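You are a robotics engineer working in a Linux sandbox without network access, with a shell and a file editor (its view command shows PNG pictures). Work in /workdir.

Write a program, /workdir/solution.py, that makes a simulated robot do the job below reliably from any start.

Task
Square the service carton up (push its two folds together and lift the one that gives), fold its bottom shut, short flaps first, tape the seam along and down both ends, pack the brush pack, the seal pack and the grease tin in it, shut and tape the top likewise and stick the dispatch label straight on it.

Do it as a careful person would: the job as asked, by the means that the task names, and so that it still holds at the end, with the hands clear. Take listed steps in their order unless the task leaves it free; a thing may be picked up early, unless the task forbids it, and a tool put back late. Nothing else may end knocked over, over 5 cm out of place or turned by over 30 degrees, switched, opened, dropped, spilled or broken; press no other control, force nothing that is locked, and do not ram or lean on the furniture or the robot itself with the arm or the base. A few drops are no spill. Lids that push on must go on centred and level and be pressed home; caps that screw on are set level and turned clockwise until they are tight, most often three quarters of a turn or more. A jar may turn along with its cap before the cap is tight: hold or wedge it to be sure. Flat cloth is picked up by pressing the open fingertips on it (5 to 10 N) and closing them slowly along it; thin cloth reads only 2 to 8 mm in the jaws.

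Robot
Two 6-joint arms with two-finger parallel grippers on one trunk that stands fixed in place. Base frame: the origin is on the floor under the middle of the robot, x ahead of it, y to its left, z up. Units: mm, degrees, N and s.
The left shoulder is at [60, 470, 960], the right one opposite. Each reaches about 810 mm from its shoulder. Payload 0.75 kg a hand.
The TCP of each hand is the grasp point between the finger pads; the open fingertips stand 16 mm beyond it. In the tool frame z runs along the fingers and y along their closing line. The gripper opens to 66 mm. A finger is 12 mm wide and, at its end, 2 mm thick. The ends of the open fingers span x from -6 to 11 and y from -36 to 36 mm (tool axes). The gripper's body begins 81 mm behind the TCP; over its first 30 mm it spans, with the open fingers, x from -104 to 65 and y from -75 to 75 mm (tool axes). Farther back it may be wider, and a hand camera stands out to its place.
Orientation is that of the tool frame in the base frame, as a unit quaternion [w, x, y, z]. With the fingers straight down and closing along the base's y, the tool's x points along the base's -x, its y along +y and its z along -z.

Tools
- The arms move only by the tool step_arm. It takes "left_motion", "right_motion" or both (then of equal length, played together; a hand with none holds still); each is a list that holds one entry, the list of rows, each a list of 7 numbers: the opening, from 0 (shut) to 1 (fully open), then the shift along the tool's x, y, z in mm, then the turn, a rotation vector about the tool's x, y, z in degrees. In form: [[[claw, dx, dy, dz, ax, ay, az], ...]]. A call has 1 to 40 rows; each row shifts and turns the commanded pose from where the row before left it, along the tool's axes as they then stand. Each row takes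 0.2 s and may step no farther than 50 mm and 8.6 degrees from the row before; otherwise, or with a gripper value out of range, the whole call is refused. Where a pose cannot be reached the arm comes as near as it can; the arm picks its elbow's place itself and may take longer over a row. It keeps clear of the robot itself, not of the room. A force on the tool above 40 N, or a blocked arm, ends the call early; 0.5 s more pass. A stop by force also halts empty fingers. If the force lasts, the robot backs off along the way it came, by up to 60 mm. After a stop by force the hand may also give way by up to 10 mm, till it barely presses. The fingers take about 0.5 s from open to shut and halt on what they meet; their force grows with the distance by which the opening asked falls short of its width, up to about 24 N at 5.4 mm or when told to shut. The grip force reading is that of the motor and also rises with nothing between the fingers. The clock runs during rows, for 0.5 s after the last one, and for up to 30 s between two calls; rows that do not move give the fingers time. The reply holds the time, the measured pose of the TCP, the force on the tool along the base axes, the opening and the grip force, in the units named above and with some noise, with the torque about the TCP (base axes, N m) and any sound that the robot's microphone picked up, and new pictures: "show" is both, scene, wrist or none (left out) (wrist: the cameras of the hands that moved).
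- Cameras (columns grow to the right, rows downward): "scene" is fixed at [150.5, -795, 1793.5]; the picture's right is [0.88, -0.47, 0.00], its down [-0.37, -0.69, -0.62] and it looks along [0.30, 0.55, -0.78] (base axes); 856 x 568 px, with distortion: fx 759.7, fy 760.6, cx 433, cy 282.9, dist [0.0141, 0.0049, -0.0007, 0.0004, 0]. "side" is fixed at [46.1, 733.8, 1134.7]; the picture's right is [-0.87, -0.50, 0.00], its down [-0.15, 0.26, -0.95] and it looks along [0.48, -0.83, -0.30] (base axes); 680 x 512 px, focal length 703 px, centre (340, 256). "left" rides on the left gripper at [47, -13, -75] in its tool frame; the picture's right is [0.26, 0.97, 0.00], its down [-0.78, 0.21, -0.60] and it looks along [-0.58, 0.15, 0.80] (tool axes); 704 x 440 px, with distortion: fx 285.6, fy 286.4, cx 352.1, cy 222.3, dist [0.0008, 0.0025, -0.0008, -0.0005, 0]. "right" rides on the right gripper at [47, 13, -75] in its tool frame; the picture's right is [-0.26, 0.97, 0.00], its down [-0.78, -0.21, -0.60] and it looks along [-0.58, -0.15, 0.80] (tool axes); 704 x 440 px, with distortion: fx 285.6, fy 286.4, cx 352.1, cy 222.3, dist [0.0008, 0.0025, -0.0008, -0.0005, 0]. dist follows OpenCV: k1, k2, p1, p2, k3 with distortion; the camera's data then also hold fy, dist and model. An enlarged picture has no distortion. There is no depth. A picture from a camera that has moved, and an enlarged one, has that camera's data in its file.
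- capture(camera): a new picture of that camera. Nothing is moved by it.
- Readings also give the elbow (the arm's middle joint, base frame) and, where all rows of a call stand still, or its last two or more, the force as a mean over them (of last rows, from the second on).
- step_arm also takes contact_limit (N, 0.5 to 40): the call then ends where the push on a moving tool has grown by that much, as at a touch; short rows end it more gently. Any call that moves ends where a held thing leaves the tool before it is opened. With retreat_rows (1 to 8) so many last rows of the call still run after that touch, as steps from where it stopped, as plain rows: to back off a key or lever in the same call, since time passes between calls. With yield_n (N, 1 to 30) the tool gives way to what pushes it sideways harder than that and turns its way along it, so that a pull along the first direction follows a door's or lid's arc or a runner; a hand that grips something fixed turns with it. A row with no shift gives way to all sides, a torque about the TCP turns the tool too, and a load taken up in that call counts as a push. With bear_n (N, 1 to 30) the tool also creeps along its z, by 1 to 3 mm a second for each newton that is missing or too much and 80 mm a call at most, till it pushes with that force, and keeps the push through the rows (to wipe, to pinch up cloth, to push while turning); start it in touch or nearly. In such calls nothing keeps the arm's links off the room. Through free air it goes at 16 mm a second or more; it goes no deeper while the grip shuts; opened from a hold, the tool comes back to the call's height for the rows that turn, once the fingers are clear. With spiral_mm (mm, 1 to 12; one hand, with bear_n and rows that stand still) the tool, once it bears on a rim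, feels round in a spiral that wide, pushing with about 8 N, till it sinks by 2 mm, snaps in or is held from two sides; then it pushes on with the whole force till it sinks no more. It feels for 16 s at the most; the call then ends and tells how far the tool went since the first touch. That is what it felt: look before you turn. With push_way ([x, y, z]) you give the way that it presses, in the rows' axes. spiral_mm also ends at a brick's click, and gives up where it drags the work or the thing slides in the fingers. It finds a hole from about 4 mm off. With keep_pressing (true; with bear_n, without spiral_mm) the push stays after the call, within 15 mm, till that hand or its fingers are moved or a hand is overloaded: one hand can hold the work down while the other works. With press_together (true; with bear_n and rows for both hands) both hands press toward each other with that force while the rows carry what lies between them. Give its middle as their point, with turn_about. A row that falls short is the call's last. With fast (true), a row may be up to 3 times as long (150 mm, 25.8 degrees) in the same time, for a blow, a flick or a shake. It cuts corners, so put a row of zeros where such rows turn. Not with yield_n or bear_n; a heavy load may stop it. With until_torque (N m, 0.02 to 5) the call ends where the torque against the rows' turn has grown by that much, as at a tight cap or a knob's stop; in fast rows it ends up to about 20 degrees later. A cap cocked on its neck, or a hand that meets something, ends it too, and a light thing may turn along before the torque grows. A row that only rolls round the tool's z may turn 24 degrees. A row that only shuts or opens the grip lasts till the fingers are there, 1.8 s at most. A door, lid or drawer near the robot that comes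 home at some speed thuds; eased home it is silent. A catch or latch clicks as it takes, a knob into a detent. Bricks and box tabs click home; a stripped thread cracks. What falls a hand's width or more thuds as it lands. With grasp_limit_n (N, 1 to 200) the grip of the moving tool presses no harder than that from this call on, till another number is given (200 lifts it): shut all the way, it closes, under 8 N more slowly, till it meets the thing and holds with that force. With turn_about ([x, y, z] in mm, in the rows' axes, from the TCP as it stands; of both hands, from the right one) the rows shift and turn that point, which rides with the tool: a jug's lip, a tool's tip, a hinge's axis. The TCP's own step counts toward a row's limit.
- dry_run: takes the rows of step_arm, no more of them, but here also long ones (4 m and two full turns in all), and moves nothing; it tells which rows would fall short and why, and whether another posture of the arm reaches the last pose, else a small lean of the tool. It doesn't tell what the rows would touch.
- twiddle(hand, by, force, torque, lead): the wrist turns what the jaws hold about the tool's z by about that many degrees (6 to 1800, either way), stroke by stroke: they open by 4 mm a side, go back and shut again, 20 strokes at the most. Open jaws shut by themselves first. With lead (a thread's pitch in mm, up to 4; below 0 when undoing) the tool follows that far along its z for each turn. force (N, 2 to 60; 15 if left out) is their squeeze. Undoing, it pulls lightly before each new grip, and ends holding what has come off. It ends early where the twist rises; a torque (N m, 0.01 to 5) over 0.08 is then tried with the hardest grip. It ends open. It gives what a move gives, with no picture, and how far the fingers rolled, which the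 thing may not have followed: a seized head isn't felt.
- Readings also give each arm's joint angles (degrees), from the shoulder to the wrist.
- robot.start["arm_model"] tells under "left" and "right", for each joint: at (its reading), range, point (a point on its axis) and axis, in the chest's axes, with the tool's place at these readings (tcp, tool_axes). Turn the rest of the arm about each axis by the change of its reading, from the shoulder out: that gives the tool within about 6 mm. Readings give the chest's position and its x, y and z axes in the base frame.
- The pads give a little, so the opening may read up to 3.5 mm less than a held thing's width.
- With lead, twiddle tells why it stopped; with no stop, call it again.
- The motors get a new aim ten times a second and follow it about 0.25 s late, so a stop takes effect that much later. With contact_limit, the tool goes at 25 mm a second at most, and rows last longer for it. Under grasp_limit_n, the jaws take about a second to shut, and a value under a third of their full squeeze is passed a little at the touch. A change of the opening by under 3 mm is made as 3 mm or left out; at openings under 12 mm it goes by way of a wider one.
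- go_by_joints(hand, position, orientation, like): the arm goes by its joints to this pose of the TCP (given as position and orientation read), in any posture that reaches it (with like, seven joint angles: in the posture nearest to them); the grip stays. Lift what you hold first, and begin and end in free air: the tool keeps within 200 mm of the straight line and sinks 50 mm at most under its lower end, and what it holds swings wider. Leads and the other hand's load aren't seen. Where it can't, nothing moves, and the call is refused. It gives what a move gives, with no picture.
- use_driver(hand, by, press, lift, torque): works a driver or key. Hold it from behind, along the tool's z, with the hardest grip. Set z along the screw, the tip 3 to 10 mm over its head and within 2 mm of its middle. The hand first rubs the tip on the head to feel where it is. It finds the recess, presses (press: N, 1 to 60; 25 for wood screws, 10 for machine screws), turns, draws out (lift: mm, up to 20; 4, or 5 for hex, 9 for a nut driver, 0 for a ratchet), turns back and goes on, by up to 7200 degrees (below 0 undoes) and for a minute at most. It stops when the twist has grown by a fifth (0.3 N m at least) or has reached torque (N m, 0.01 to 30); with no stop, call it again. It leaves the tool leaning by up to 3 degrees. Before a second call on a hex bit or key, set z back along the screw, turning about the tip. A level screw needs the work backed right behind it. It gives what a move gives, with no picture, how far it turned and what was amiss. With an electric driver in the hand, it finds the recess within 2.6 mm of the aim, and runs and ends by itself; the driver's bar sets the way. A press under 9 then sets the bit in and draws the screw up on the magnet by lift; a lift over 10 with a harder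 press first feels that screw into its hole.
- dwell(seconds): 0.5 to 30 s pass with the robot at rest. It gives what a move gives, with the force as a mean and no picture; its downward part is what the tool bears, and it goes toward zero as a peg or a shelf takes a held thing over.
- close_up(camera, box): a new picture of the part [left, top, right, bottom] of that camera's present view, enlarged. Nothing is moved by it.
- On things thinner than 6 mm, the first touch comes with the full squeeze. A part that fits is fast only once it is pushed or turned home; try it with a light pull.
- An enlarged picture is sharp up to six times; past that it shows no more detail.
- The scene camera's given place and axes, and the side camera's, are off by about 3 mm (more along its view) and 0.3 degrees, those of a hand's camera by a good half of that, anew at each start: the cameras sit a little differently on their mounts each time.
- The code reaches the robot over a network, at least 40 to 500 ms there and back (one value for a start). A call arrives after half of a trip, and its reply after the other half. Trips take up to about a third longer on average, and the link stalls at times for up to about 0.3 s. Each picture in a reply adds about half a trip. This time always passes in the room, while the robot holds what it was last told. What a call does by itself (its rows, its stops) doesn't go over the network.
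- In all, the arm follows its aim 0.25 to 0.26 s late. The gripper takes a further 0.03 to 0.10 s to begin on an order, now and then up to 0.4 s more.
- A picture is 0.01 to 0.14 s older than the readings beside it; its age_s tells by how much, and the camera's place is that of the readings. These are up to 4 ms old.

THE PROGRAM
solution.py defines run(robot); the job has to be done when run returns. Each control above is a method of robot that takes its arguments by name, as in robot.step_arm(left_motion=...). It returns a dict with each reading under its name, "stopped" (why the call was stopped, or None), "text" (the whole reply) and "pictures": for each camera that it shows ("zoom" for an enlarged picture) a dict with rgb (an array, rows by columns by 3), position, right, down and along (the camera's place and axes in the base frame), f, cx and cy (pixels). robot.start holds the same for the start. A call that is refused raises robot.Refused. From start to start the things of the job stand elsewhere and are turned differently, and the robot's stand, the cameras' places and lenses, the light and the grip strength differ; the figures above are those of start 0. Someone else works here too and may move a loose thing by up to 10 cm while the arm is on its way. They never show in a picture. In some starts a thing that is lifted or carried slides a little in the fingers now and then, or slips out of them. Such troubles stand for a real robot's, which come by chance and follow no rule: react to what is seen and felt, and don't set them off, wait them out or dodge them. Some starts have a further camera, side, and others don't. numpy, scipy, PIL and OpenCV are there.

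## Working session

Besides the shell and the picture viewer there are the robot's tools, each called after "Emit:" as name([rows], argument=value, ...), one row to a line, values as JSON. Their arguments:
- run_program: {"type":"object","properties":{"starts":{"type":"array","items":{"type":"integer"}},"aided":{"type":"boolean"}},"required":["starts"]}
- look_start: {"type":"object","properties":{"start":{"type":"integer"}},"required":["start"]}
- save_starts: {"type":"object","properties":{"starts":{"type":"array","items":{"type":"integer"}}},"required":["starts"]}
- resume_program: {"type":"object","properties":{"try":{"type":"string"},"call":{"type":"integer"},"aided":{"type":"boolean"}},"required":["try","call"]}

Start 0 reads:
time_s: 0.0
left_position: [366.0, 201.6, 992.9]
left_orientation: [-0.004, 0.001, 1.0, 0.004]
left_wrist_force: [0.5, 0.5, -0.2]
left_moment: [-0.01, -0.02, 0.02]
left_width: 66.0
left_grasp_force: 0.0
left_joint angles: [41.2, 10.6, 0.0, 89.2, 0.1, 80.9, 41.1]
left_elbow: [146.1, 394.8, 1244.1]
right_position: [269.5, -107.6, 1072.8]
right_orientation: [-0.003, 0.0, 1.0, -0.005]
right_wrist_force: [0.1, -0.6, 0.1]
right_moment: [0.01, -0.01, 0.03]
right_width: 66.0
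right_grasp_force: 0.1
right_joint angles: [60.0, 12.4, 0.0, 71.4, 0.0, 96.9, 60.0]
right_elbow: [121.3, -363.9, 1240.0]
chest position: [-0.1, -0.1, 960.0]
chest axes: [[1.0, -0.0002, 0.0], [0.0002, 1.0, 0.0], [0.0, 0.0, 1.0]]
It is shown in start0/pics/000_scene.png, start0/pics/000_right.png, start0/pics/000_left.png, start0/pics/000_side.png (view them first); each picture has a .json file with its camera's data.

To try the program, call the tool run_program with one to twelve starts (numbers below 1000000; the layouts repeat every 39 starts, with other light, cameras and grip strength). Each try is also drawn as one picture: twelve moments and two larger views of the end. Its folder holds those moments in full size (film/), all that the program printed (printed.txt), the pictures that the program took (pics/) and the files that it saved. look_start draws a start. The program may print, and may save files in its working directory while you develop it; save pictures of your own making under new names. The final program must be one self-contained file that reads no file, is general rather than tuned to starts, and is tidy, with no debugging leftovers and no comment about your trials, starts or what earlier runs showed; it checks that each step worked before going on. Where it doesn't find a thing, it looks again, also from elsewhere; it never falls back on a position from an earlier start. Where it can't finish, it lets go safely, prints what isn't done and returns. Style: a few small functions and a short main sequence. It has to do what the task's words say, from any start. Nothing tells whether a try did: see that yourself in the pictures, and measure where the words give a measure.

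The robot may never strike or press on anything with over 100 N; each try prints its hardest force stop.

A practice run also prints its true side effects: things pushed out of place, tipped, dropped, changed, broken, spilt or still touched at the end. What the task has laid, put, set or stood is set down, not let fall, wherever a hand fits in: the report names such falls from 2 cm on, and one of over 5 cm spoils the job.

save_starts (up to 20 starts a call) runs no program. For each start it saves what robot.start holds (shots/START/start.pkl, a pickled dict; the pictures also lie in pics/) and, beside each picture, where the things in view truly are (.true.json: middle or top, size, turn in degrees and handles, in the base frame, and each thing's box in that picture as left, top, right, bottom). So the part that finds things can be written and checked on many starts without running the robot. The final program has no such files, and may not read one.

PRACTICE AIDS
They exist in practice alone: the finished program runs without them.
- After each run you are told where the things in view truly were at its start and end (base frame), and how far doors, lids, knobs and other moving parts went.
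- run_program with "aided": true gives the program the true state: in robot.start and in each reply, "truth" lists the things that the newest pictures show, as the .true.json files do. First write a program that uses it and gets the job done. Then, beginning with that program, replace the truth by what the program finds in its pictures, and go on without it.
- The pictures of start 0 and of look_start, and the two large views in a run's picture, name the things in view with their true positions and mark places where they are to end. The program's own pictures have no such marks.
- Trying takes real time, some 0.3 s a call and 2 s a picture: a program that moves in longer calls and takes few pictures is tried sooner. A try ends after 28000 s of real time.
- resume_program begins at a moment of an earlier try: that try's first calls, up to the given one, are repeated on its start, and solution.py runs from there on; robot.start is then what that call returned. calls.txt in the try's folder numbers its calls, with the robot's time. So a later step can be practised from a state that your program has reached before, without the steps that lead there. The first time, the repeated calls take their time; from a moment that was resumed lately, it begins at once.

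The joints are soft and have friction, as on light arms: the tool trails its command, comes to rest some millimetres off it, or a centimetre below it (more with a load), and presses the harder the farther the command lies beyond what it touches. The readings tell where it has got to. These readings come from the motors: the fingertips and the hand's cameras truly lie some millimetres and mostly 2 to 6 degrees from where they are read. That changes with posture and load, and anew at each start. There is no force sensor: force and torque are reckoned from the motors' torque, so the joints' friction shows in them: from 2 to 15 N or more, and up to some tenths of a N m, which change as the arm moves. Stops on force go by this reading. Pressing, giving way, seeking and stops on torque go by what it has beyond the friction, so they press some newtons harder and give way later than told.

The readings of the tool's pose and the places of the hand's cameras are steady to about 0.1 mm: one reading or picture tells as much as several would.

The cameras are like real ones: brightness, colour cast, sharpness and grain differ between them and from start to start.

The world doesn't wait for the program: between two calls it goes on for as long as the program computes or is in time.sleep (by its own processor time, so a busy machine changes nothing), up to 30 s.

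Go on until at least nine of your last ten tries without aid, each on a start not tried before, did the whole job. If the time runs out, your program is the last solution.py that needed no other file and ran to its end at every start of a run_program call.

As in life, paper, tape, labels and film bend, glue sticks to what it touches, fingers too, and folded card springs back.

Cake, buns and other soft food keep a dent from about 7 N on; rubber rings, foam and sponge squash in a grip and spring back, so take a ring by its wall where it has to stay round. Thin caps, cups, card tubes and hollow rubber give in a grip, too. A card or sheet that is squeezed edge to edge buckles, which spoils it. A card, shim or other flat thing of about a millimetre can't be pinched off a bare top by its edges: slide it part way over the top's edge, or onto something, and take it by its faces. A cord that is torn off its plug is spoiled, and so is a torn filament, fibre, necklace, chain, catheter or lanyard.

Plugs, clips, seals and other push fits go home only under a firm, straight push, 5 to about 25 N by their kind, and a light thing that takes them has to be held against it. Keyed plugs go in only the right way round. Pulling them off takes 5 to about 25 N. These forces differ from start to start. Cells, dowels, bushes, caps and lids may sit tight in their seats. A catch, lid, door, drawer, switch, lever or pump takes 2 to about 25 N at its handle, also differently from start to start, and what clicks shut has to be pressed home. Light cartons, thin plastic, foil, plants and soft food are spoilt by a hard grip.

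```bash
cd /workdir; ls -laR . | head -50; nproc; free -g; python3 -c "import numpy, scipy, cv2, PIL; print(numpy.__version__, scipy.__version__, cv2.__version__)"
```

```text
.:
total 16
drwxr-xr-x  4 agent agent 4096 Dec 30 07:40 .
drwxr-xr-x 22 root  root  4096 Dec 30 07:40 ..
drwxr-xr-x  2 agent agent 4096 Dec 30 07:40 pics
drwxr-xr-x  3 agent agent 4096 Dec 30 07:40 start0

./pics:
total 8
drwxr-xr-x 2 agent agent 4096 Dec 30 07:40 .
drwxr-xr-x 4 agent agent 4096 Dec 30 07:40 ..

./start0:
total 12
drwxr-xr-x 3 agent agent 4096 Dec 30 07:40 .
drwxr-xr-x 4 agent agent 4096 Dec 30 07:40 ..
drwxr-xr-x 2 agent agent 4096 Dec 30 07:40 pics

./start0/pics:
total 1936
drwxr-xr-x 2 agent agent   4096 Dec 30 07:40 .
drwxr-xr-x 3 agent agent   4096 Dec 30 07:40 ..
-rw-r--r-- 1 agent agent    273 Jan  1  1970 000_left.json
-rw-r--r-- 1 agent agent 423662 Jan  1  1970 000_left.png
-rw-r--r-- 1 agent agent    274 Jan  1  1970 000_right.json
-rw-r--r-- 1 agent agent 390920 Jan  1  1970 000_right.png
-rw-r--r-- 1 agent agent    275 Jan  1  1970 000_scene.json
-rw-r--r-- 1 agent agent 630561 Jan  1  1970 000_scene.png
-rw-r--r-- 1 agent agent    195 Jan  1  1970 000_side.json
-rw-r--r-- 1 agent agent 504235 Jan  1  1970 000_side.png
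2
               total        used        free      shared  buff/cache   available
Mem:               3           0           3           0           0           3
Swap:              0           0           0
2.3.5 1.16.1 4.12.0
```

View /workdir/start0/pics/000_scene.png

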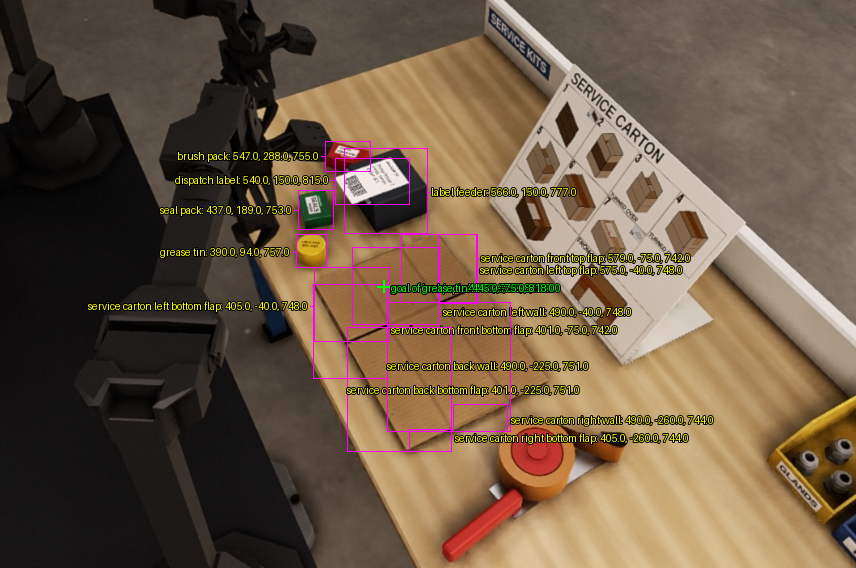

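View /workdir/start0/pics/000_side.png

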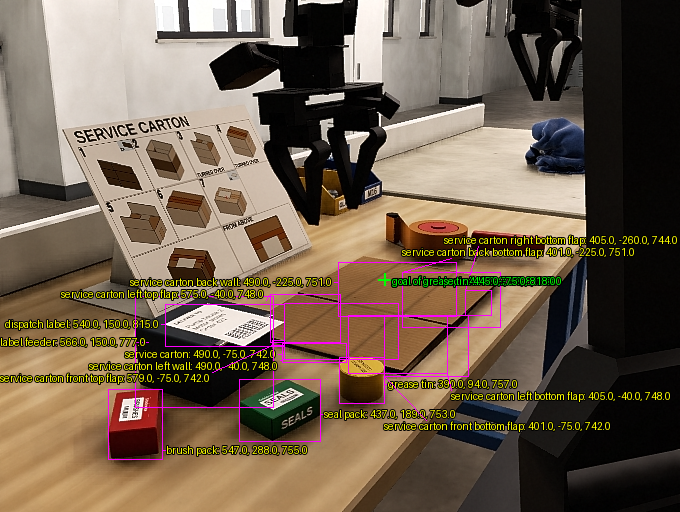

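View /workdir/start0/pics/000_left.png

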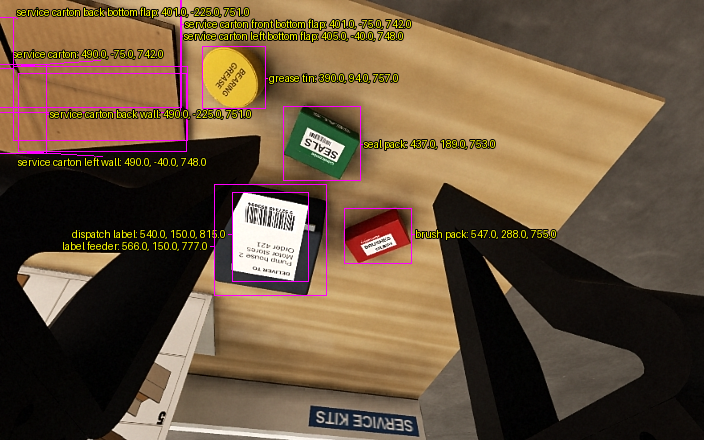

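View /workdir/start0/pics/000_right.png

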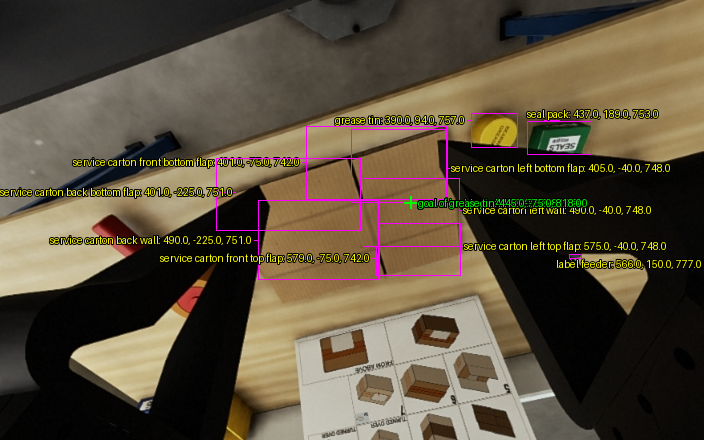

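Emit:
save_starts(starts=[0,1,2,3,4,5,6,7,8,9,10,11,12,13,14,15,16,17,18,19])

```text
shots/0: start.pkl, pics/000_scene.true.json, pics/000_right.true.json, pics/000_left.true.json, pics/000_side.true.json
shots/1: start.pkl, pics/000_scene.true.json, pics/000_right.true.json, pics/000_left.true.json, pics/000_side.true.json
shots/2: start.pkl, pics/000_scene.true.json, pics/000_right.true.json, pics/000_left.true.json, pics/000_side.true.json
shots/3: start.pkl, pics/000_scene.true.json, pics/000_right.true.json, pics/000_left.true.json, pics/000_side.true.json
shots/4: start.pkl, pics/000_scene.true.json, pics/000_right.true.json, pics/000_left.true.json, pics/000_side.true.json
shots/5: start.pkl, pics/000_scene.true.json, pics/000_right.true.json, pics/000_left.true.json, pics/000_side.true.json
shots/6: start.pkl, pics/000_scene.true.json, pics/000_right.true.json, pics/000_left.true.json, pics/000_side.true.json
shots/7: start.pkl, pics/000_scene.true.json, pics/000_right.true.json, pics/000_left.true.json, pics/000_side.true.json
shots/8: start.pkl, pics/000_scene.true.json, pics/000_right.true.json, pics/000_left.true.json, pics/000_side.true.json
shots/9: start.pkl, pics/000_scene.true.json, pics/000_right.true.json, pics/000_left.true.json, pics/000_side.true.json
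shots/10: start.pkl, pics/000_scene.true.json, pics/000_right.true.json, pics/000_left.true.json, pics/000_side.true.json
shots/11: start.pkl, pics/000_scene.true.json, pics/000_right.true.json, pics/000_left.true.json, pics/000_side.true.json
shots/12: start.pkl, pics/000_scene.true.json, pics/000_right.true.json, pics/000_left.true.json, pics/000_side.true.json
shots/13: start.pkl, pics/000_scene.true.json, pics/000_right.true.json, pics/000_left.true.json, pics/000_side.true.json
shots/14: start.pkl, pics/000_scene.true.json, pics/000_right.true.json, pics/000_left.true.json, pics/000_side.true.json
shots/15: start.pkl, pics/000_scene.true.json, pics/000_right.true.json, pics/000_left.true.json, pics/000_side.true.json
shots/16: start.pkl, pics/000_scene.true.json, pics/000_right.true.json, pics/000_left.true.json, pics/000_side.true.json
shots/17: start.pkl, pics/000_scene.true.json, pics/000_right.true.json, pics/000_left.true.json, pics/000_side.true.json
shots/18: start.pkl, pics/000_scene.true.json, pics/000_right.true.json, pics/000_left.true.json, pics/000_side.true.json
shots/19: start.pkl, pics/000_scene.true.json, pics/000_right.true.json, pics/000_left.true.json, pics/000_side.true.json
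```

```bash
cd /workdir; cat start0/pics/*.json; ls shots shots/0 pics | head -80
```

```text
{"position": [320.8, 189.0, 1069.3], "right": [-0.2542, 0.9671, 0.0097], "down": [0.7813, 0.1994, 0.5914], "along": [0.57, 0.1579, -0.8063], "f": 285.6, "cx": 352.1, "cy": 222.3, "fy": 286.4, "dist": [0.0008, 0.0025, -0.0008, -0.0005, 0], "model": "radial", "age_s": 0.039}{"position": [223.4, -93.7, 1148.8], "right": [0.2571, 0.9663, -0.0114], "down": [0.7785, -0.2, 0.5949], "along": [0.5726, -0.1619, -0.8037], "f": 285.6, "cx": 352.1, "cy": 222.3, "fy": 286.4, "dist": [0.0008, 0.0025, -0.0008, -0.0005, 0], "model": "radial", "age_s": 0.039}{"position": [150.5, -795.0, 1793.5], "right": [0.8814, -0.4725, 0.0], "down": [-0.3689, -0.6881, -0.6249], "along": [0.2952, 0.5507, -0.7807], "f": 759.7, "cx": 433.0, "cy": 282.9, "fy": 760.6, "dist": [0.0141, 0.0049, -0.0007, 0.0004, 0], "model": "radial", "age_s": 0.017}{"position": [46.1, 733.8, 1134.7], "right": [-0.8657, -0.5006, 0.0], "down": [-0.1505, 0.2603, -0.9537], "along": [0.4774, -0.8256, -0.3007], "f": 703.4, "cx": 340.0, "cy": 256.0, "age_s": 0.04}pics:

shots:
0
1
10
11
12
13
14
15
16
17
18
19
2
3
4
5
6
7
8
9

shots/0:
pics
start.pkl
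```

```bash
cd /workdir; ls shots/0/pics; python3 -c "
import json
d=json.load(open('shots/0/pics/000_scene.true.json'))
print(type(d))
for t in (d if isinstance(d,list) else d.items()): print(t)
import pickle
s=pickle.load(open('shots/0/start.pkl','rb'))
for k,v in s.items():
    if k=='pictures': print({c:list(p.keys()) for c,p in v.items()})
    else: print(k,v)
"
```

```text
000_left.json
000_left.png
000_left.true.json
000_right.json
000_right.png
000_right.true.json
000_scene.json
000_scene.png
000_scene.true.json
000_side.json
000_side.png
000_side.true.json
<class 'dict'>
('time_s', 0.0)
('things', [{'name': 'service carton', 'centre': [490.0, -75.0, 742.0], 'size': [220.0, 101.0, 4.0], 'yaw': -90.0, 'tilt': 0, 'foot_top_z': [740.0, 743.0]}, {'name': 'brush pack', 'centre': [547.0, 288.0, 755.0], 'size': [80.0, 45.0, 30.0], 'yaw': 131.0, 'tilt': 0, 'foot_top_z': [740.0, 770.0], 'box': [325, 141, 370, 171]}, {'name': 'service carton inside', 'top': [445.0, -75.0, 818.0], 'size': [208.0, 138.0], 'yaw': -90.0}, {'name': 'seal pack', 'centre': [437.0, 189.0, 753.0], 'size': [70.0, 52.0, 26.0], 'yaw': -103.0, 'tilt': 0, 'foot_top_z': [740.0, 766.0], 'box': [298, 190, 333, 229]}, {'name': 'grease tin', 'centre': [390.0, 94.0, 757.0], 'size': [50.0, 50.0, 34.0], 'yaw': -34.0, 'tilt': 0, 'foot_top_z': [740.0, 774.0], 'box': [296, 234, 326, 267]}, {'name': 'dispatch label', 'centre': [540.0, 150.0, 815.0], 'size': [76.0, 114.0, 0.0], 'yaw': -90.0, 'tilt': 0, 'foot_top_z': [814.0, 816.0], 'box': [335, 158, 409, 204]}, {'name': 'label feeder', 'centre': [566.0, 150.0, 777.0], 'size': [120.0, 118.0, 75.0], 'yaw': -90.0, 'tilt': 0, 'foot_top_z': [740.0, 815.0], 'box': [344, 148, 427, 233]}, {'name': 'service carton left bottom flap', 'centre': [405.0, -40.0, 748.0], 'handles':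 [[375.0, -64.0, 749.0]], 'moves': 'turns', 'axis': [0.0, -1.0, 0.03], 'pivot': [443.0, -40.0, 748.0], 'now': 0.0, 'shut_open': [90.0, 0.0], 'box': [314, 267, 389, 341]}, {'name': 'service carton front bottom flap', 'centre': [401.0, -75.0, 742.0], 'handles': [[371.0, -39.0, 742.0]], 'moves': 'turns', 'axis': [0.0, 1.0, 0.0], 'pivot': [439.0, -75.0, 742.0], 'now': 0.0, 'shut_open': [90.0, 0.0], 'box': [313, 284, 387, 378]}, {'name': 'service carton left wall', 'centre': [490.0, -40.0, 748.0], 'moves': 'turns', 'axis': [-1.0, 0.0, 0.0], 'pivot': [490.0, -115.0, 749.0], 'now': 2.0, 'shut_open': [90.0, 0.0], 'box': [352, 247, 439, 324]}, {'name': 'service carton back bottom flap', 'centre': [401.0, -225.0, 751.0], 'handles': [[371.0, -261.0, 751.0]], 'moves': 'turns', 'axis': [0.0, -1.0, 0.0], 'pivot': [439.0, -225.0, 751.0], 'now': 0.0, 'shut_open': [90.0, 0.0], 'box': [347, 327, 451, 451]}, {'name': 'service carton right bottom flap', 'centre': [405.0, -260.0, 744.0], 'handles': [[375.0, -236.0, 744.0]], 'moves': 'turns', 'axis': [0.0, 1.0, -0.03], 'pivot': [443.0, -260.0, 744.0], 'now': -0.0, 'shut_open': [90.0, 0.0], 'box': [409, 429, 451, 451]}, {'name': 'service carton left top flap', 'centre': [575.0, -40.0, 748.0], 'handles': [[605.0, -40.0, 748.0]], 'moves': 'turns', 'axis': [0.0, 1.0, -0.03], 'pivot': [537.0, -40.0, 748.0], 'now': 0.0, 'shut_open': [90.0, 0.0], 'box': [401, 234, 476, 302]}, {'name': 'service carton back wall', 'centre': [490.0, -225.0, 751.0], 'moves': 'turns', 'axis': [-1.0, 0.0, 0.0], 'pivot': [490.0, -335.0, 749.0], 'now': 178.0, 'shut_open': [90.0, 0.0], 'box': [387, 302, 510, 431]}, {'name': 'service carton front top flap', 'centre': [579.0, -75.0, 742.0], 'handles': [[609.0, -75.0, 742.0]], 'moves': 'turns', 'axis': [0.0, -1.0, 0.0], 'pivot':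 [541.0, -75.0, 742.0], 'now': 0.0, 'shut_open': [90.0, 0.0], 'box': [438, 234, 477, 303]}, {'name': 'service carton right wall', 'centre': [490.0, -260.0, 744.0], 'moves': 'turns', 'axis': [-1.0, 0.0, 0.0], 'pivot': [490.0, -185.0, 743.0], 'now': 2.0, 'shut_open': [90.0, 0.0], 'box': [453, 404, 507, 431]}])
stopped None
text time_s: 0.0
left_position: [366.0, 201.6, 992.9]
left_orientation: [-0.004, 0.001, 1.0, 0.004]
left_wrist_force: [0.5, 0.5, -0.2]
left_moment: [-0.01, -0.02, 0.02]
left_width: 66.0
left_grasp_force: 0.0
left_joint angles: [41.2, 10.6, 0.0, 89.2, 0.1, 80.9, 41.1]
left_elbow: [146.1, 394.8, 1244.1]
right_position: [269.5, -107.6, 1072.8]
right_orientation: [-0.003, 0.0, 1.0, -0.005]
right_wrist_force: [0.1, -0.6, 0.1]
right_moment: [0.01, -0.01, 0.03]
right_width: 66.0
right_grasp_force: 0.1
right_joint angles: [60.0, 12.4, 0.0, 71.4, 0.0, 96.9, 60.0]
right_elbow: [121.3, -363.9, 1240.0]
chest position: [-0.1, -0.1, 960.0]
chest axes: [[1.0, -0.0002, 0.0], [0.0002, 1.0, 0.0], [0.0, 0.0, 1.0]]
time_s 0.0
left_position [366.0, 201.6, 992.9]
left_orientation [-0.004, 0.001, 1.0, 0.004]
left_wrist_force [0.5, 0.5, -0.2]
left_moment [-0.01, -0.02, 0.02]
left_width 66.0
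left_grasp_force 0.0
left_joint angles [41.2, 10.6, 0.0, 89.2, 0.1, 80.9, 41.1]
left_elbow [146.1, 394.8, 1244.1]
right_position [269.5, -107.6, 1072.8]
right_orientation [-0.003, 0.0, 1.0, -0.005]
right_wrist_force [0.1, -0.6, 0.1]
right_moment [0.01, -0.01, 0.03]
right_width 66.0
right_grasp_force 0.1
right_joint angles [60.0, 12.4, 0.0, 71.4, 0.0, 96.9, 60.0]
right_elbow [121.3, -363.9, 1240.0]
chest position [-0.1, -0.1, 960.0]
chest axes [[1.0, -0.0002, 0.0], [0.0002, 1.0, 0.0], [0.0, 0.0, 1.0]]
{'scene': ['position', 'right', 'down', 'along', 'f', 'cx', 'cy', 'fy', 'dist', 'model', 'age_s', 'rgb'], 'right': ['position', 'right', 'down', 'along', 'f', 'cx', 'cy', 'fy', 'dist', 'model', 'age_s', 'rgb'], 'left': ['position', 'right', 'down', 'along', 'f', 'cx', 'cy', 'fy', 'dist', 'model', 'age_s', 'rgb'], 'side': ['position', 'right', 'down', 'along', 'f', 'cx', 'cy', 'age_s', 'rgb']}
arm_model {'left': {'at': [41.23, 10.63, 0.0, 89.2, 0.07, 80.88, 41.11], 'range': [[-175.0, 175.0], [-104.0, 70.0], [0.0, 0.0], [2.0, 178.0], [-175.0, 175.0], [-105.0, 126.0], [-175.0, 175.0]], 'point': [[60.0, 470.0, -48.0], [60.0, 470.0, 0.0], [60.0, 470.0, 0.0], [145.6, 395.0, 283.9], [293.9, 265.1, 249.7], [368.0, 200.1, 232.7], [366.9, 200.9, 127.9]], 'axis': [[0.0, 0.0, -1.0], [0.6591, 0.7521, 0.0], [0.0, 0.0, 0.0], [0.6591, 0.7521, 0.0], [-0.7411, 0.6494, 0.1707], [0.6589, 0.7522, -0.0012], [0.0101, -0.0073, 0.9999]], 'slides': [False, False, False, False, False, False, False], 'tcp': [366.0, 201.6, 32.9], 'tool_axes': [[-1.0, 0.001, 0.0093], [0.0011, 1.0, 0.0073], [-0.0093, 0.0073, -0.9999]]}, 'right': {'at': [59.98, 12.45, 0.0, 71.36, -0.01, 96.91, 59.95], 'range': [[-175.0, 175.0], [-104.0, 70.0], [0.0, 0.0], [2.0, 178.0], [-175.0, 175.0], [-105.0, 126.0], [-175.0, 175.0]], 'point':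 [[60.0, -470.0, -48.1], [60.0, -470.0, 0.0], [60.0, -470.0, 0.0], [121.4, -363.7, 280.1], [220.9, -191.5, 301.7], [270.6, -105.4, 312.5], [270.0, -106.6, 207.8]], 'axis': [[0.0, 0.0, 1.0], [-0.8659, 0.5003, 0.0], [0.0, 0.0, 0.0], [-0.8659, 0.5003, 0.0], [0.4974, 0.8608, 0.1079], [-0.8659, 0.5003, -0.0001], [-0.0061, -0.0108, -0.9999]], 'slides': [False, False, False, False, False, False, False], 'tcp': [269.5, -107.6, 112.8], 'tool_axes': [[-1.0, 0.0003, 0.0053], [0.0002, 0.9999, -0.0108], [-0.0053, -0.0108, -0.9999]]}}
```

Emit:
save_starts(starts=[20,21,22,23,24,25,26,27,28,29,30,31,32,33,34,35,36,37,38])

```text
shots/20: start.pkl, pics/000_scene.true.json, pics/000_right.true.json, pics/000_left.true.json, pics/000_side.true.json
shots/21: start.pkl, pics/000_scene.true.json, pics/000_right.true.json, pics/000_left.true.json, pics/000_side.true.json
shots/22: start.pkl, pics/000_scene.true.json, pics/000_right.true.json, pics/000_left.true.json, pics/000_side.true.json
shots/23: start.pkl, pics/000_scene.true.json, pics/000_right.true.json, pics/000_left.true.json, pics/000_side.true.json
shots/24: start.pkl, pics/000_scene.true.json, pics/000_right.true.json, pics/000_left.true.json, pics/000_side.true.json
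shots/25: start.pkl, pics/000_scene.true.json, pics/000_right.true.json, pics/000_left.true.json, pics/000_side.true.json
shots/26: start.pkl, pics/000_scene.true.json, pics/000_right.true.json, pics/000_left.true.json, pics/000_side.true.json
shots/27: start.pkl, pics/000_scene.true.json, pics/000_right.true.json, pics/000_left.true.json, pics/000_side.true.json
shots/28: start.pkl, pics/000_scene.true.json, pics/000_right.true.json, pics/000_left.true.json, pics/000_side.true.json
shots/29: start.pkl, pics/000_scene.true.json, pics/000_right.true.json, pics/000_left.true.json, pics/000_side.true.json
shots/30: start.pkl, pics/000_scene.true.json, pics/000_right.true.json, pics/000_left.true.json, pics/000_side.true.json
shots/31: start.pkl, pics/000_scene.true.json, pics/000_right.true.json, pics/000_left.true.json, pics/000_side.true.json
shots/32: start.pkl, pics/000_scene.true.json, pics/000_right.true.json, pics/000_left.true.json, pics/000_side.true.json
shots/33: start.pkl, pics/000_scene.true.json, pics/000_right.true.json, pics/000_left.true.json, pics/000_side.true.json
shots/34: start.pkl, pics/000_scene.true.json, pics/000_right.true.json, pics/000_left.true.json, pics/000_side.true.json
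shots/35: start.pkl, pics/000_scene.true.json, pics/000_right.true.json, pics/000_left.true.json, pics/000_side.true.json
shots/36: start.pkl, pics/000_scene.true.json, pics/000_right.true.json, pics/000_left.true.json, pics/000_side.true.json
shots/37: start.pkl, pics/000_scene.true.json, pics/000_right.true.json, pics/000_left.true.json, pics/000_side.true.json
shots/38: start.pkl, pics/000_scene.true.json, pics/000_right.true.json, pics/000_left.true.json, pics/000_side.true.json
```

```bash
cd /workdir; cat > ls_true.py <<'E'
import json,glob,pickle
for s in range(39):
    th={}
    for f in glob.glob(f'shots/{s}/pics/*.true.json'):
        for t in json.load(open(f))['things']: th[t['name']]=t
    def g(n):
        t=th.get(n)
        if not t: return n[:5]+' -'
        c=t.get('centre',t.get('top'))
        return f"{n[:5]} {c[0]:.0f},{c[1]:.0f},{c[2]:.0f} y{t.get('yaw',0):.0f}"
    st=pickle.load(open(f'shots/{s}/start.pkl','rb'))
    print(s,' | '.join(g(n) for n in ['service carton','brush pack','seal pack','grease tin','dispatch label','label feeder']), th['service carton']['size'], th['service carton left wall']['now'] if 'service carton left wall' in th else None)
    if s==0: print(list(th))
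    allk=set(th)
    for k in allk:
        if not k.startswith('service') and k not in ['brush pack','seal pack','grease tin','dispatch label','label feeder']: print('    ',th[k])
E
python3 ls_true.py
```

```text
0 servi 490,-75,742 y-90 | brush 547,288,755 y131 | seal  437,189,753 y-103 | greas 390,94,757 y-34 | dispa 540,150,815 y-90 | label 566,150,777 y-90 [220.0, 101.0, 4.0] 2.0
['service carton', 'brush pack', 'service carton inside', 'seal pack', 'grease tin', 'dispatch label', 'label feeder', 'service carton left bottom flap', 'service carton front bottom flap', 'service carton left wall', 'service carton back bottom flap', 'service carton right bottom flap', 'service carton left top flap', 'service carton back wall', 'service carton front top flap', 'service carton right wall']
1 servi 435,-66,742 y-100 | brush 335,120,755 y16 | seal  433,399,753 y-142 | greas 553,334,757 y23 | dispa 525,218,815 y-91 | label 551,217,777 y-91 [220.0, 101.0, 4.0] 2.0
2 servi 354,-275,742 y-97 | brush 306,189,755 y71 | seal  288,50,753 y180 | greas 302,-99,757 y-169 | dispa 502,1,815 y-106 | label - [220.0, 101.0, 4.0] 2.0
     {'name': 'red tape gun', 'centre': [447.0, -612.0, 769.0], 'size': [307.0, 125.0, 58.0], 'yaw': -12.0, 'tilt': 0, 'foot_top_z': [740.0, 798.0], 'handles': [[352.0, -610.0, 769.0]]}
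3 servi 480,-162,742 y-79 | brush 378,35,755 y-43 | seal  435,185,753 y82 | greas 547,266,757 y74 | dispa 544,84,815 y-70 | label 569,93,777 y-70 [220.0, 101.0, 4.0] 2.0
4 servi 490,-175,742 y-90 | brush 395,10,755 y-6 | seal  395,95,753 y7 | greas 386,198,757 y-5 | dispa 540,50,815 y-90 | label 566,50,777 y-90 [220.0, 101.0, 4.0] 2.0
5 servi 455,-137,742 y-63 | brush 425,149,755 y-113 | seal  520,226,753 y100 | greas 500,329,757 y67 | dispa 521,95,815 y-81 | label 546,99,777 y-81 [220.0, 101.0, 4.0] 2.0
6 servi 426,-293,742 y-101 | brush 390,146,755 y69 | seal  292,-101,753 y168 | greas 292,79,757 y-111 | dispa 440,-50,815 y-90 | label - [220.0, 101.0, 4.0] 2.0
7 servi 460,-196,742 y-98 | brush 350,64,755 y-108 | seal  416,264,753 y115 | greas 592,222,757 y180 | dispa 452,76,815 y-81 | label 478,80,777 y-81 [220.0, 101.0, 4.0] 2.0Traceback (most recent call last):
  File "/workdir/ls_true.py", line 12, in <module>
    print(s,' | '.join(g(n) for n in ['service carton','brush pack','seal pack','grease tin','dispatch label','label feeder']), th['service carton']['size'], th['service carton left wall']['now'] if 'service carton left wall' in th else None)
                                                                                                                                ~~^^^^^^^^^^^^^^^^^^
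KeyError: 'service carton'
```

```bash
cd /workdir; python3 -c "
import pickle,cv2,numpy as np
ims=[]
for s in range(12):
    st=pickle.load(open(f'shots/{s}/start.pkl','rb'))
    p=st['pictures']['scene']
    print(s,p['position'],p['along'],p['f'],p['rgb'].shape,list(st['pictures']), st['left_position'],st['right_position'],st['chest position'])
    ims.append(cv2.resize(p['rgb'][:,:,::-1],(600,400)))
cv2.imwrite('/tmp/m.png',np.vstack([np.hstack(ims[i:i+3]) for i in range(0,12,3)]))
"
```

```text
0 [ 150.5 -795.  1793.5] [ 0.2952  0.5507 -0.7807] 759.7 (568, 856, 3) ['scene', 'right', 'left', 'side'] [366.0, 201.6, 992.9] [269.5, -107.6, 1072.8] [-0.1, -0.1, 960.0]
1 [ 311.3 -529.4 1585.5] [ 0.149   0.5423 -0.8269] 647.3 (568, 856, 3) ['scene', 'right', 'left', 'side'] [439.9, 271.7, 981.3] [339.1, -102.1, 986.0] [-0.0, -0.1, 960.0]
2 [ 392.9 -860.6 1447.9] [-2.000e-04  6.659e-01 -7.460e-01] 690.0 (568, 856, 3) ['scene', 'right', 'left', 'side'] [290.0, -9.4, 1041.1] [421.1, -397.5, 996.8] [-0.0, -0.1, 959.9]
3 [  191.6 -1009.9  1639.7] [ 0.2414  0.7089 -0.6627] 759.7 (568, 856, 3) ['scene', 'right', 'left', 'side'] [327.4, 136.2, 1028.3] [321.0, -149.6, 1032.0] [-0.1, 0.1, 960.1]
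4 [ 331.1 -631.2 1598.2] [ 0.1736  0.477  -0.8616] 759.7 (568, 856, 3) ['scene', 'right', 'left', 'side'] [347.1, 69.4, 995.8] [320.3, -151.3, 1068.9] [-0.0, 0.1, 960.0]
5 [ 353.2 -709.7 1463.8] [ 0.1341  0.6373 -0.7589] 727.0 (568, 856, 3) ['scene', 'right', 'left', 'side'] [335.8, 112.6, 1050.0] [334.4, -116.5, 1017.0] [-0.2, 0.1, 959.9]
6 [ -39.4 -933.1 1817.2] [ 0.3669  0.5034 -0.7823] 759.7 (568, 856, 3) ['scene', 'right', 'left', 'side'] [290.0, 12.8, 1066.1] [360.7, -334.3, 1044.0] [-0.1, -0.2, 960.0]
7 [ 134.6 -736.9 1440.5] [ 0.362   0.6199 -0.6961] 748.5 (568, 856, 3) ['scene', 'right', 'left', 'side'] [341.2, 95.8, 1046.0] [326.9, -136.1, 1062.7] [0.0, 0.0, 960.2]
8 [ 269.5  540.4 1324.9] [ 0.3034 -0.7716 -0.5591] 668.9 (568, 856, 3) ['scene', 'right', 'left', 'side'] [351.7, 38.8, 1009.5] [457.4, -387.1, 1049.7] [0.0, 0.1, 960.1]
9 [ 181.8 -829.4 1389.5] [ 0.2974  0.6939 -0.6558] 759.7 (568, 856, 3) ['scene', 'right', 'left', 'side'] [346.8, 69.7, 1021.5] [352.2, -300.1, 1030.9] [-0.2, 0.1, 960.0]
10 [  57.4 -812.3 1351.7] [ 0.4529  0.6641 -0.5949] 759.7 (568, 856, 3) ['scene', 'right', 'left', 'side'] [346.0, 74.3, 991.6] [429.7, -297.3, 994.0] [-0.1, -0.1, 960.0]
11 [ 352.6 -775.3 1392. ] [ 0.1659  0.7356 -0.6568] 735.5 (568, 856, 3) ['scene', 'right', 'left', 'side'] [333.4, 117.7, 978.2] [324.3, -142.9, 1035.3] [-0.1, -0.1, 959.9]
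```

View /tmp/m.png

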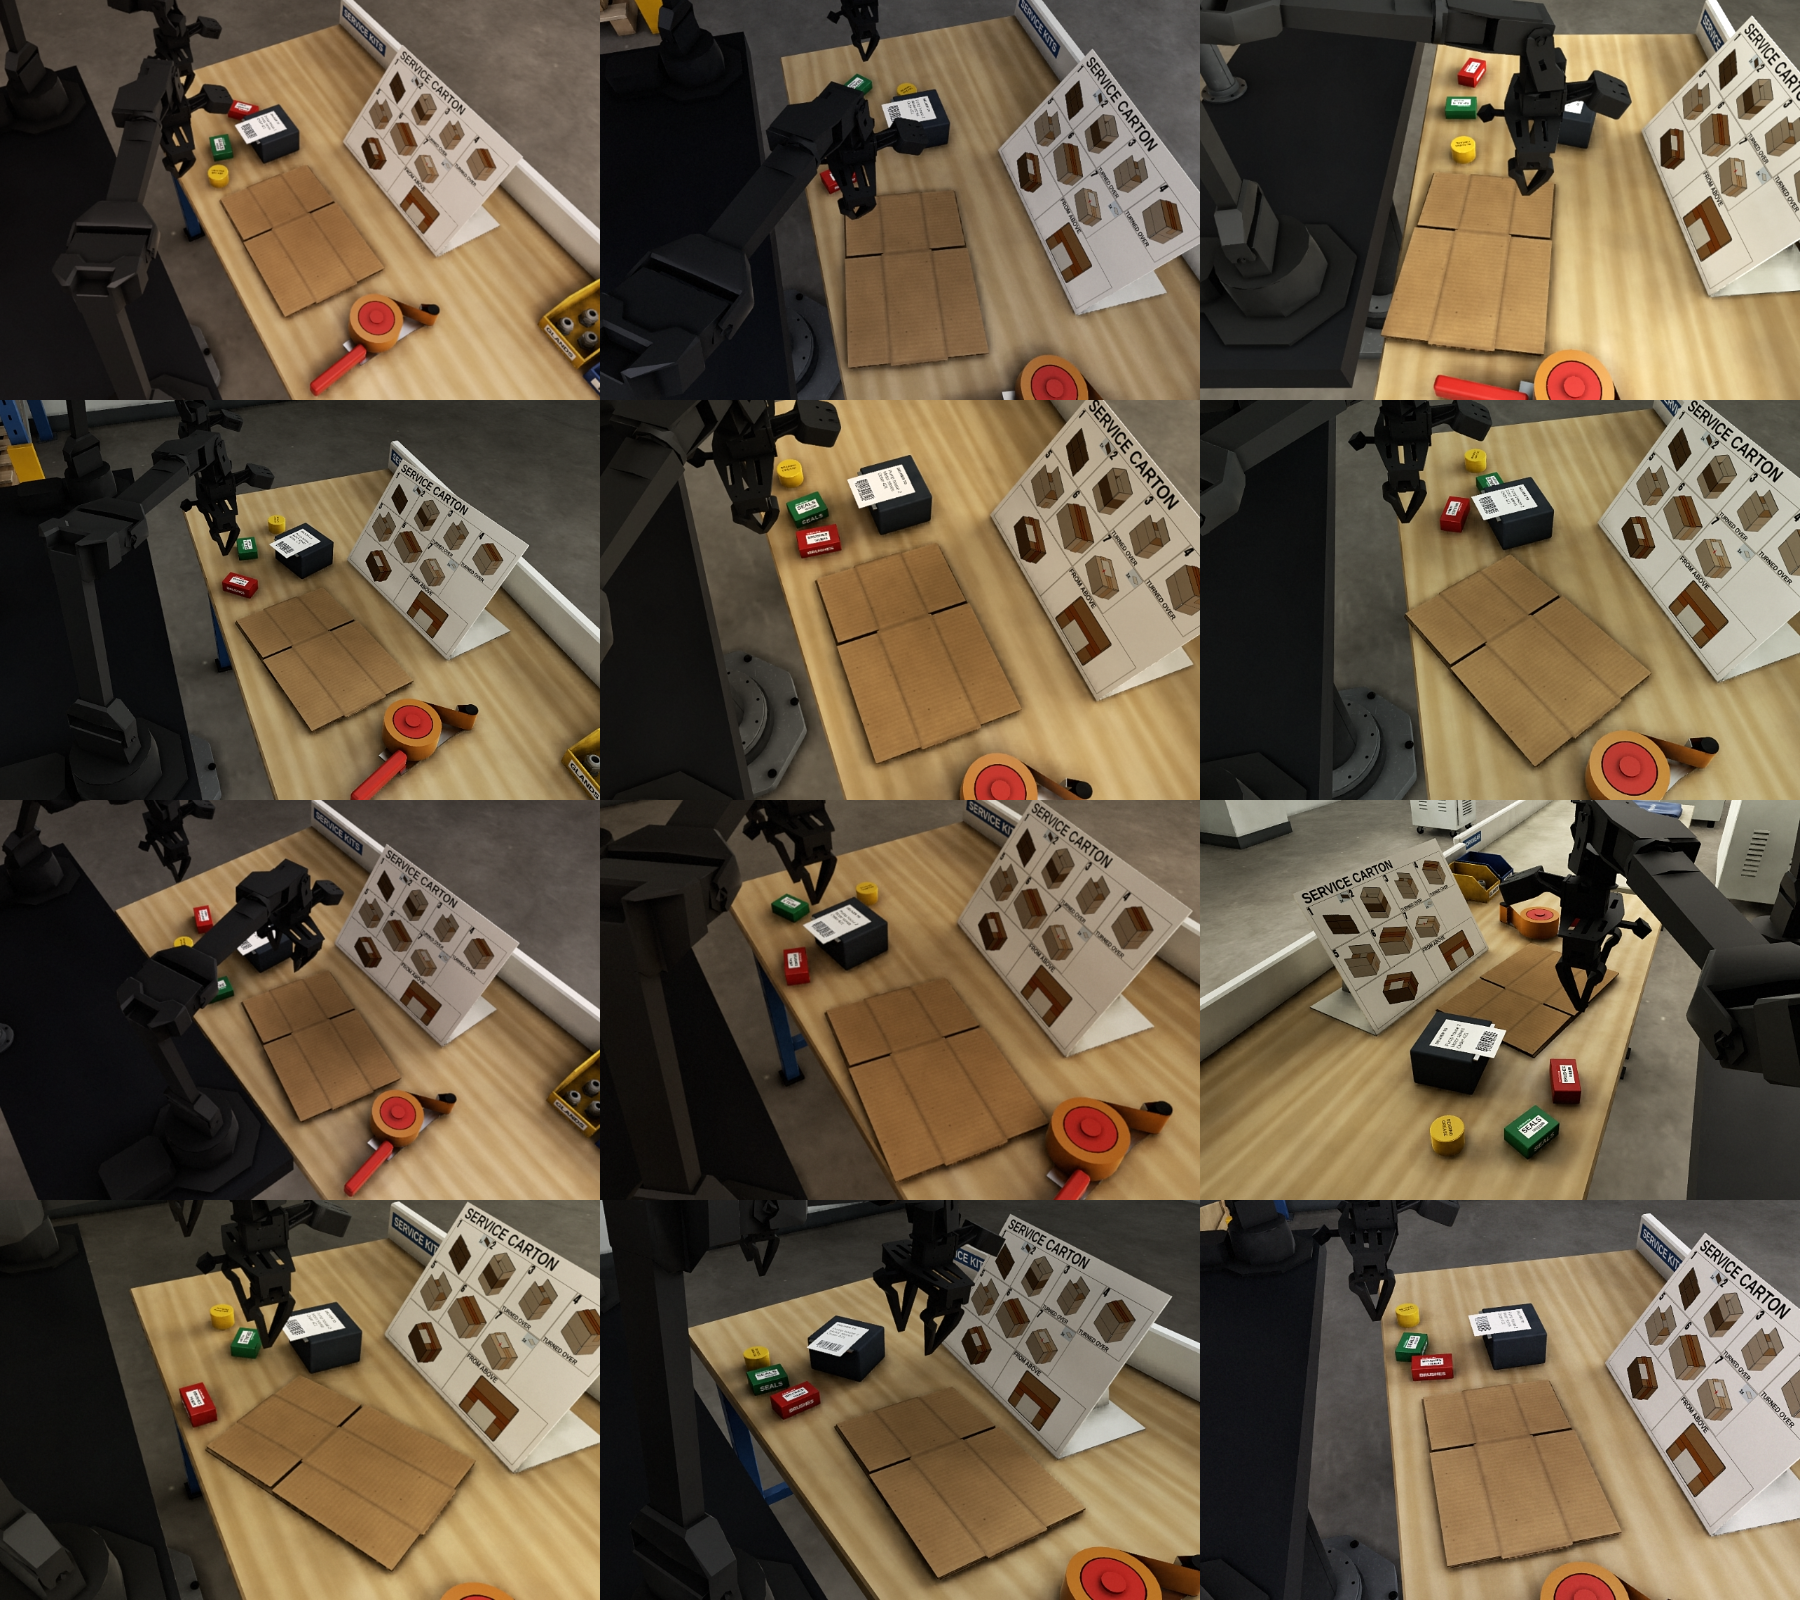

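```bash
cd /workdir; cat > ls_true.py <<'E'
import json,glob,pickle
for s in range(39):
    th={}
    for f in glob.glob(f'shots/{s}/pics/*.true.json'):
        for t in json.load(open(f))['things']: th[t['name']]=t
    def g(n):
        t=th.get(n)
        if not t: return n[:3]+' -'
        c=t.get('centre',t.get('top'))
        return f"{n[:3]} {c[0]:.0f},{c[1]:.0f} y{t.get('yaw',0):.0f}"
    st=pickle.load(open(f'shots/{s}/start.pkl','rb'))
    print(s,'|'.join(g(n) for n in ['service carton','brush pack','seal pack','grease tin','dispatch label','red tape gun']), [int(x) for x in st['pictures']['scene']['position']], 'side' in st['pictures'], [ (t['name'],t.get('foot_top_z')) for t in th.values() if t.get('foot_top_z',[740])[0] not in (740,814)])
    for k in th:
        if not k.startswith('service') and k not in ['brush pack','seal pack','grease tin','dispatch label','label feeder','red tape gun']: print('    ',th[k])
E
python3 ls_true.py
```

```text
0 ser 490,-75 y-90|bru 547,288 y131|sea 437,189 y-103|gre 390,94 y-34|dis 540,150 y-90|red - [150, -795, 1793] True []
1 ser 435,-66 y-100|bru 335,120 y16|sea 433,399 y-142|gre 553,334 y23|dis 525,218 y-91|red - [311, -529, 1585] True []
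2 ser 354,-275 y-97|bru 306,189 y71|sea 288,50 y180|gre 302,-99 y-169|dis 502,1 y-106|red 447,-612 y-12 [392, -860, 1447] True []
3 ser 480,-162 y-79|bru 378,35 y-43|sea 435,185 y82|gre 547,266 y74|dis 544,84 y-70|red - [191, -1009, 1639] True []
4 ser 490,-175 y-90|bru 395,10 y-6|sea 395,95 y7|gre 386,198 y-5|dis 540,50 y-90|red - [331, -631, 1598] True []
5 ser 455,-137 y-63|bru 425,149 y-113|sea 520,226 y100|gre 500,329 y67|dis 521,95 y-81|red - [353, -709, 1463] True []
6 ser 426,-293 y-101|bru 390,146 y69|sea 292,-101 y168|gre 292,79 y-111|dis 440,-50 y-90|red - [-39, -933, 1817] True []
7 ser 460,-196 y-98|bru 350,64 y-108|sea 416,264 y115|gre 592,222 y180|dis 452,76 y-81|red - [134, -736, 1440] True []
8 ser -|bru 385,-53 y-69|sea 403,71 y-115|gre 517,129 y125|dis 555,-30 y-84|red - [269, 540, 1324] True []
9 ser 437,-236 y-63|bru 292,-99 y-89|sea 436,50 y-124|gre 416,160 y142|dis 545,-25 y-91|red - [181, -829, 1389] True []
10 ser 484,-246 y-96|bru 341,-29 y4|sea 326,68 y-7|gre 335,145 y80|dis 472,33 y-60|red - [57, -812, 1351] True []
11 ser 490,-125 y-90|bru 395,60 y-6|sea 361,140 y71|gre 362,260 y18|dis 540,100 y-90|red - [352, -775, 1392] True []
12 ser -|bru 336,43 y26|sea 483,193 y78|gre 386,166 y-111|dis 506,33 y-60|red - [272, -783, 1406] True []
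13 ser 412,-256 y-75|bru 445,-44 y57|sea 606,123 y-166|gre 468,61 y131|dis 574,-11 y-111|red - [207, -819, 1461] True []
14 ser -|bru 550,151 y87|sea 434,122 y-134|gre 400,-35 y-47|dis 540,0 y-90|red - [60, -1081, 1603] True []
15 ser 495,-100 y-103|bru 362,147 y-49|sea 409,282 y-6|gre 364,364 y-124|dis 564,152 y-83|red - [452, 745, 1449] True []
16 ser 490,-175 y-90|bru 433,1 y-93|sea 498,192 y-44|gre 408,209 y148|dis 540,50 y-90|red - [309, -798, 1419] True []
17 ser 440,-125 y-90|bru 303,32 y-78|sea 403,181 y15|gre 303,224 y-46|dis 490,100 y-90|red - [182, -628, 1529] True []
18 ser 444,-225 y-98|bru 327,-26 y61|sea 353,134 y116|gre 516,195 y-123|dis 512,63 y-98|red - [64, -528, 1634] True []
19 ser 409,-250 y-69|bru 409,125 y74|sea 322,97 y176|gre 482,248 y-86|dis 436,-9 y-84|red - [264, -862, 1387] True []
20 ser 484,-120 y-110|bru 410,250 y-95|sea 442,102 y127|gre 489,282 y-77|dis 597,102 y-102|red - [70, -934, 1610] True []
21 ser 401,-198 y-94|bru 335,25 y84|sea 298,150 y-2|gre 403,251 y136|dis 494,96 y-110|red - [346, 924, 1601] True []
22 ser 433,-195 y-102|bru 377,53 y-129|sea 319,177 y153|gre 470,257 y161|dis 533,20 y-94|red - [161, -828, 1395] True []
23 ser 436,-185 y-99|bru 357,152 y13|sea 336,295 y58|gre 555,202 y141|dis 446,27 y-98|red - [106, -775, 1375] True []
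24 ser 341,-97 y-102|bru 293,130 y-103|sea 423,265 y0|gre 454,364 y-72|dis 417,146 y-108|red - [892, 466, 1429] True []
     {'name': 'carton leaflet', 'centre': [667.0, -180.0, 873.0], 'size': [420.0, 193.0, 265.0], 'yaw': -88.0, 'tilt': 0, 'foot_top_z': [740.0, 1005.0], 'box': [10, 233, 220, 446]}
25 ser 440,-175 y-90|bru 419,259 y-136|sea 394,10 y10|gre 521,164 y105|dis 490,50 y-90|red - [87, -753, 1394] True []
26 ser 432,-187 y-95|bru 596,182 y134|sea 463,134 y-48|gre 430,17 y-18|dis 601,47 y-111|red - [-98, 936, 1937] True []
27 ser 460,-240 y-61|bru 408,-65 y-16|sea 373,60 y151|gre 398,201 y18|dis 601,-40 y-86|red - [474, -881, 1391] True []
28 ser 461,-168 y-60|bru 469,47 y-105|sea 556,233 y-166|gre 426,234 y-128|dis 564,64 y-87|red - [329, -784, 1426] True []
29 ser 460,-236 y-80|bru 356,1 y23|sea 320,146 y-124|gre 462,184 y-98|dis 547,-13 y-98|red - [-69, -743, 1921] True []
30 ser -|bru 454,67 y150|sea 477,187 y5|gre 456,291 y162|dis 582,97 y-94|red - [422, -671, 1554] True []
31 ser 438,-176 y-82|bru 317,49 y1|sea 314,159 y-126|gre 422,261 y-79|dis 418,96 y-82|red - [136, -696, 1471] True []
32 ser 496,-150 y-97|bru 404,49 y-12|sea 395,209 y-70|gre 547,284 y129|dis 507,131 y-87|red - [528, 571, 1530] True []
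33 ser 440,-225 y-90|bru 419,194 y-172|sea 297,142 y-98|gre 467,108 y23|dis 490,0 y-90|red - [128, -836, 1373] True []
34 ser 513,-198 y-124|bru 405,55 y36|sea 370,175 y-69|gre 494,222 y-80|dis 518,99 y-101|red - [325, 620, 1362] True []
35 ser 417,-114 y-88|bru 497,232 y-100|sea 366,116 y-73|gre 346,231 y120|dis 490,100 y-90|red - [149, -874, 1797] True []
36 ser 380,-224 y-65|bru 374,-37 y-7|sea 332,88 y139|gre 341,264 y-160|dis 460,98 y-99|red - [180, -742, 1500] True []
37 ser 402,-241 y-102|bru 336,-70 y-12|sea 316,51 y14|gre 402,195 y-55|dis 451,47 y-78|red - [274, 518, 1458] True []
38 ser 440,-125 y-90|bru 425,316 y-18|sea 294,198 y2|gre 410,221 y-177|dis 490,100 y-90|red - [263, -692, 1489] True []
```

```bash
cd /workdir; cat > solution.py <<'E'
import numpy as np, cv2, json
def run(robot):
    print(robot.start.keys())
    print([m for m in dir(robot) if not m.startswith('_')])
    for t in robot.start.get('truth',[]): print(t)
    for name,cam,box in [('leaf1','scene',[510,60,750,220]),('leaf2','scene',[510,190,750,350]),('gun','scene',[430,400,682,568]),('feed','scene',[290,130,440,240]),('leaf3','side',[50,100,320,310]),('gun2','side',[370,190,510,280]),('feed2','side',[140,280,300,400]),('edge','side',[260,240,520,380])]:
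        r=robot.close_up(camera=cam,box=box)
        print(r['text'], r.keys())
        p=r['pictures']['zoom']
        print(p['rgb'].shape,{k:v for k,v in p.items() if k!='rgb'})
        cv2.imwrite(name+'.png',p['rgb'][:,:,::-1])
E
```

```text
(no output)
```

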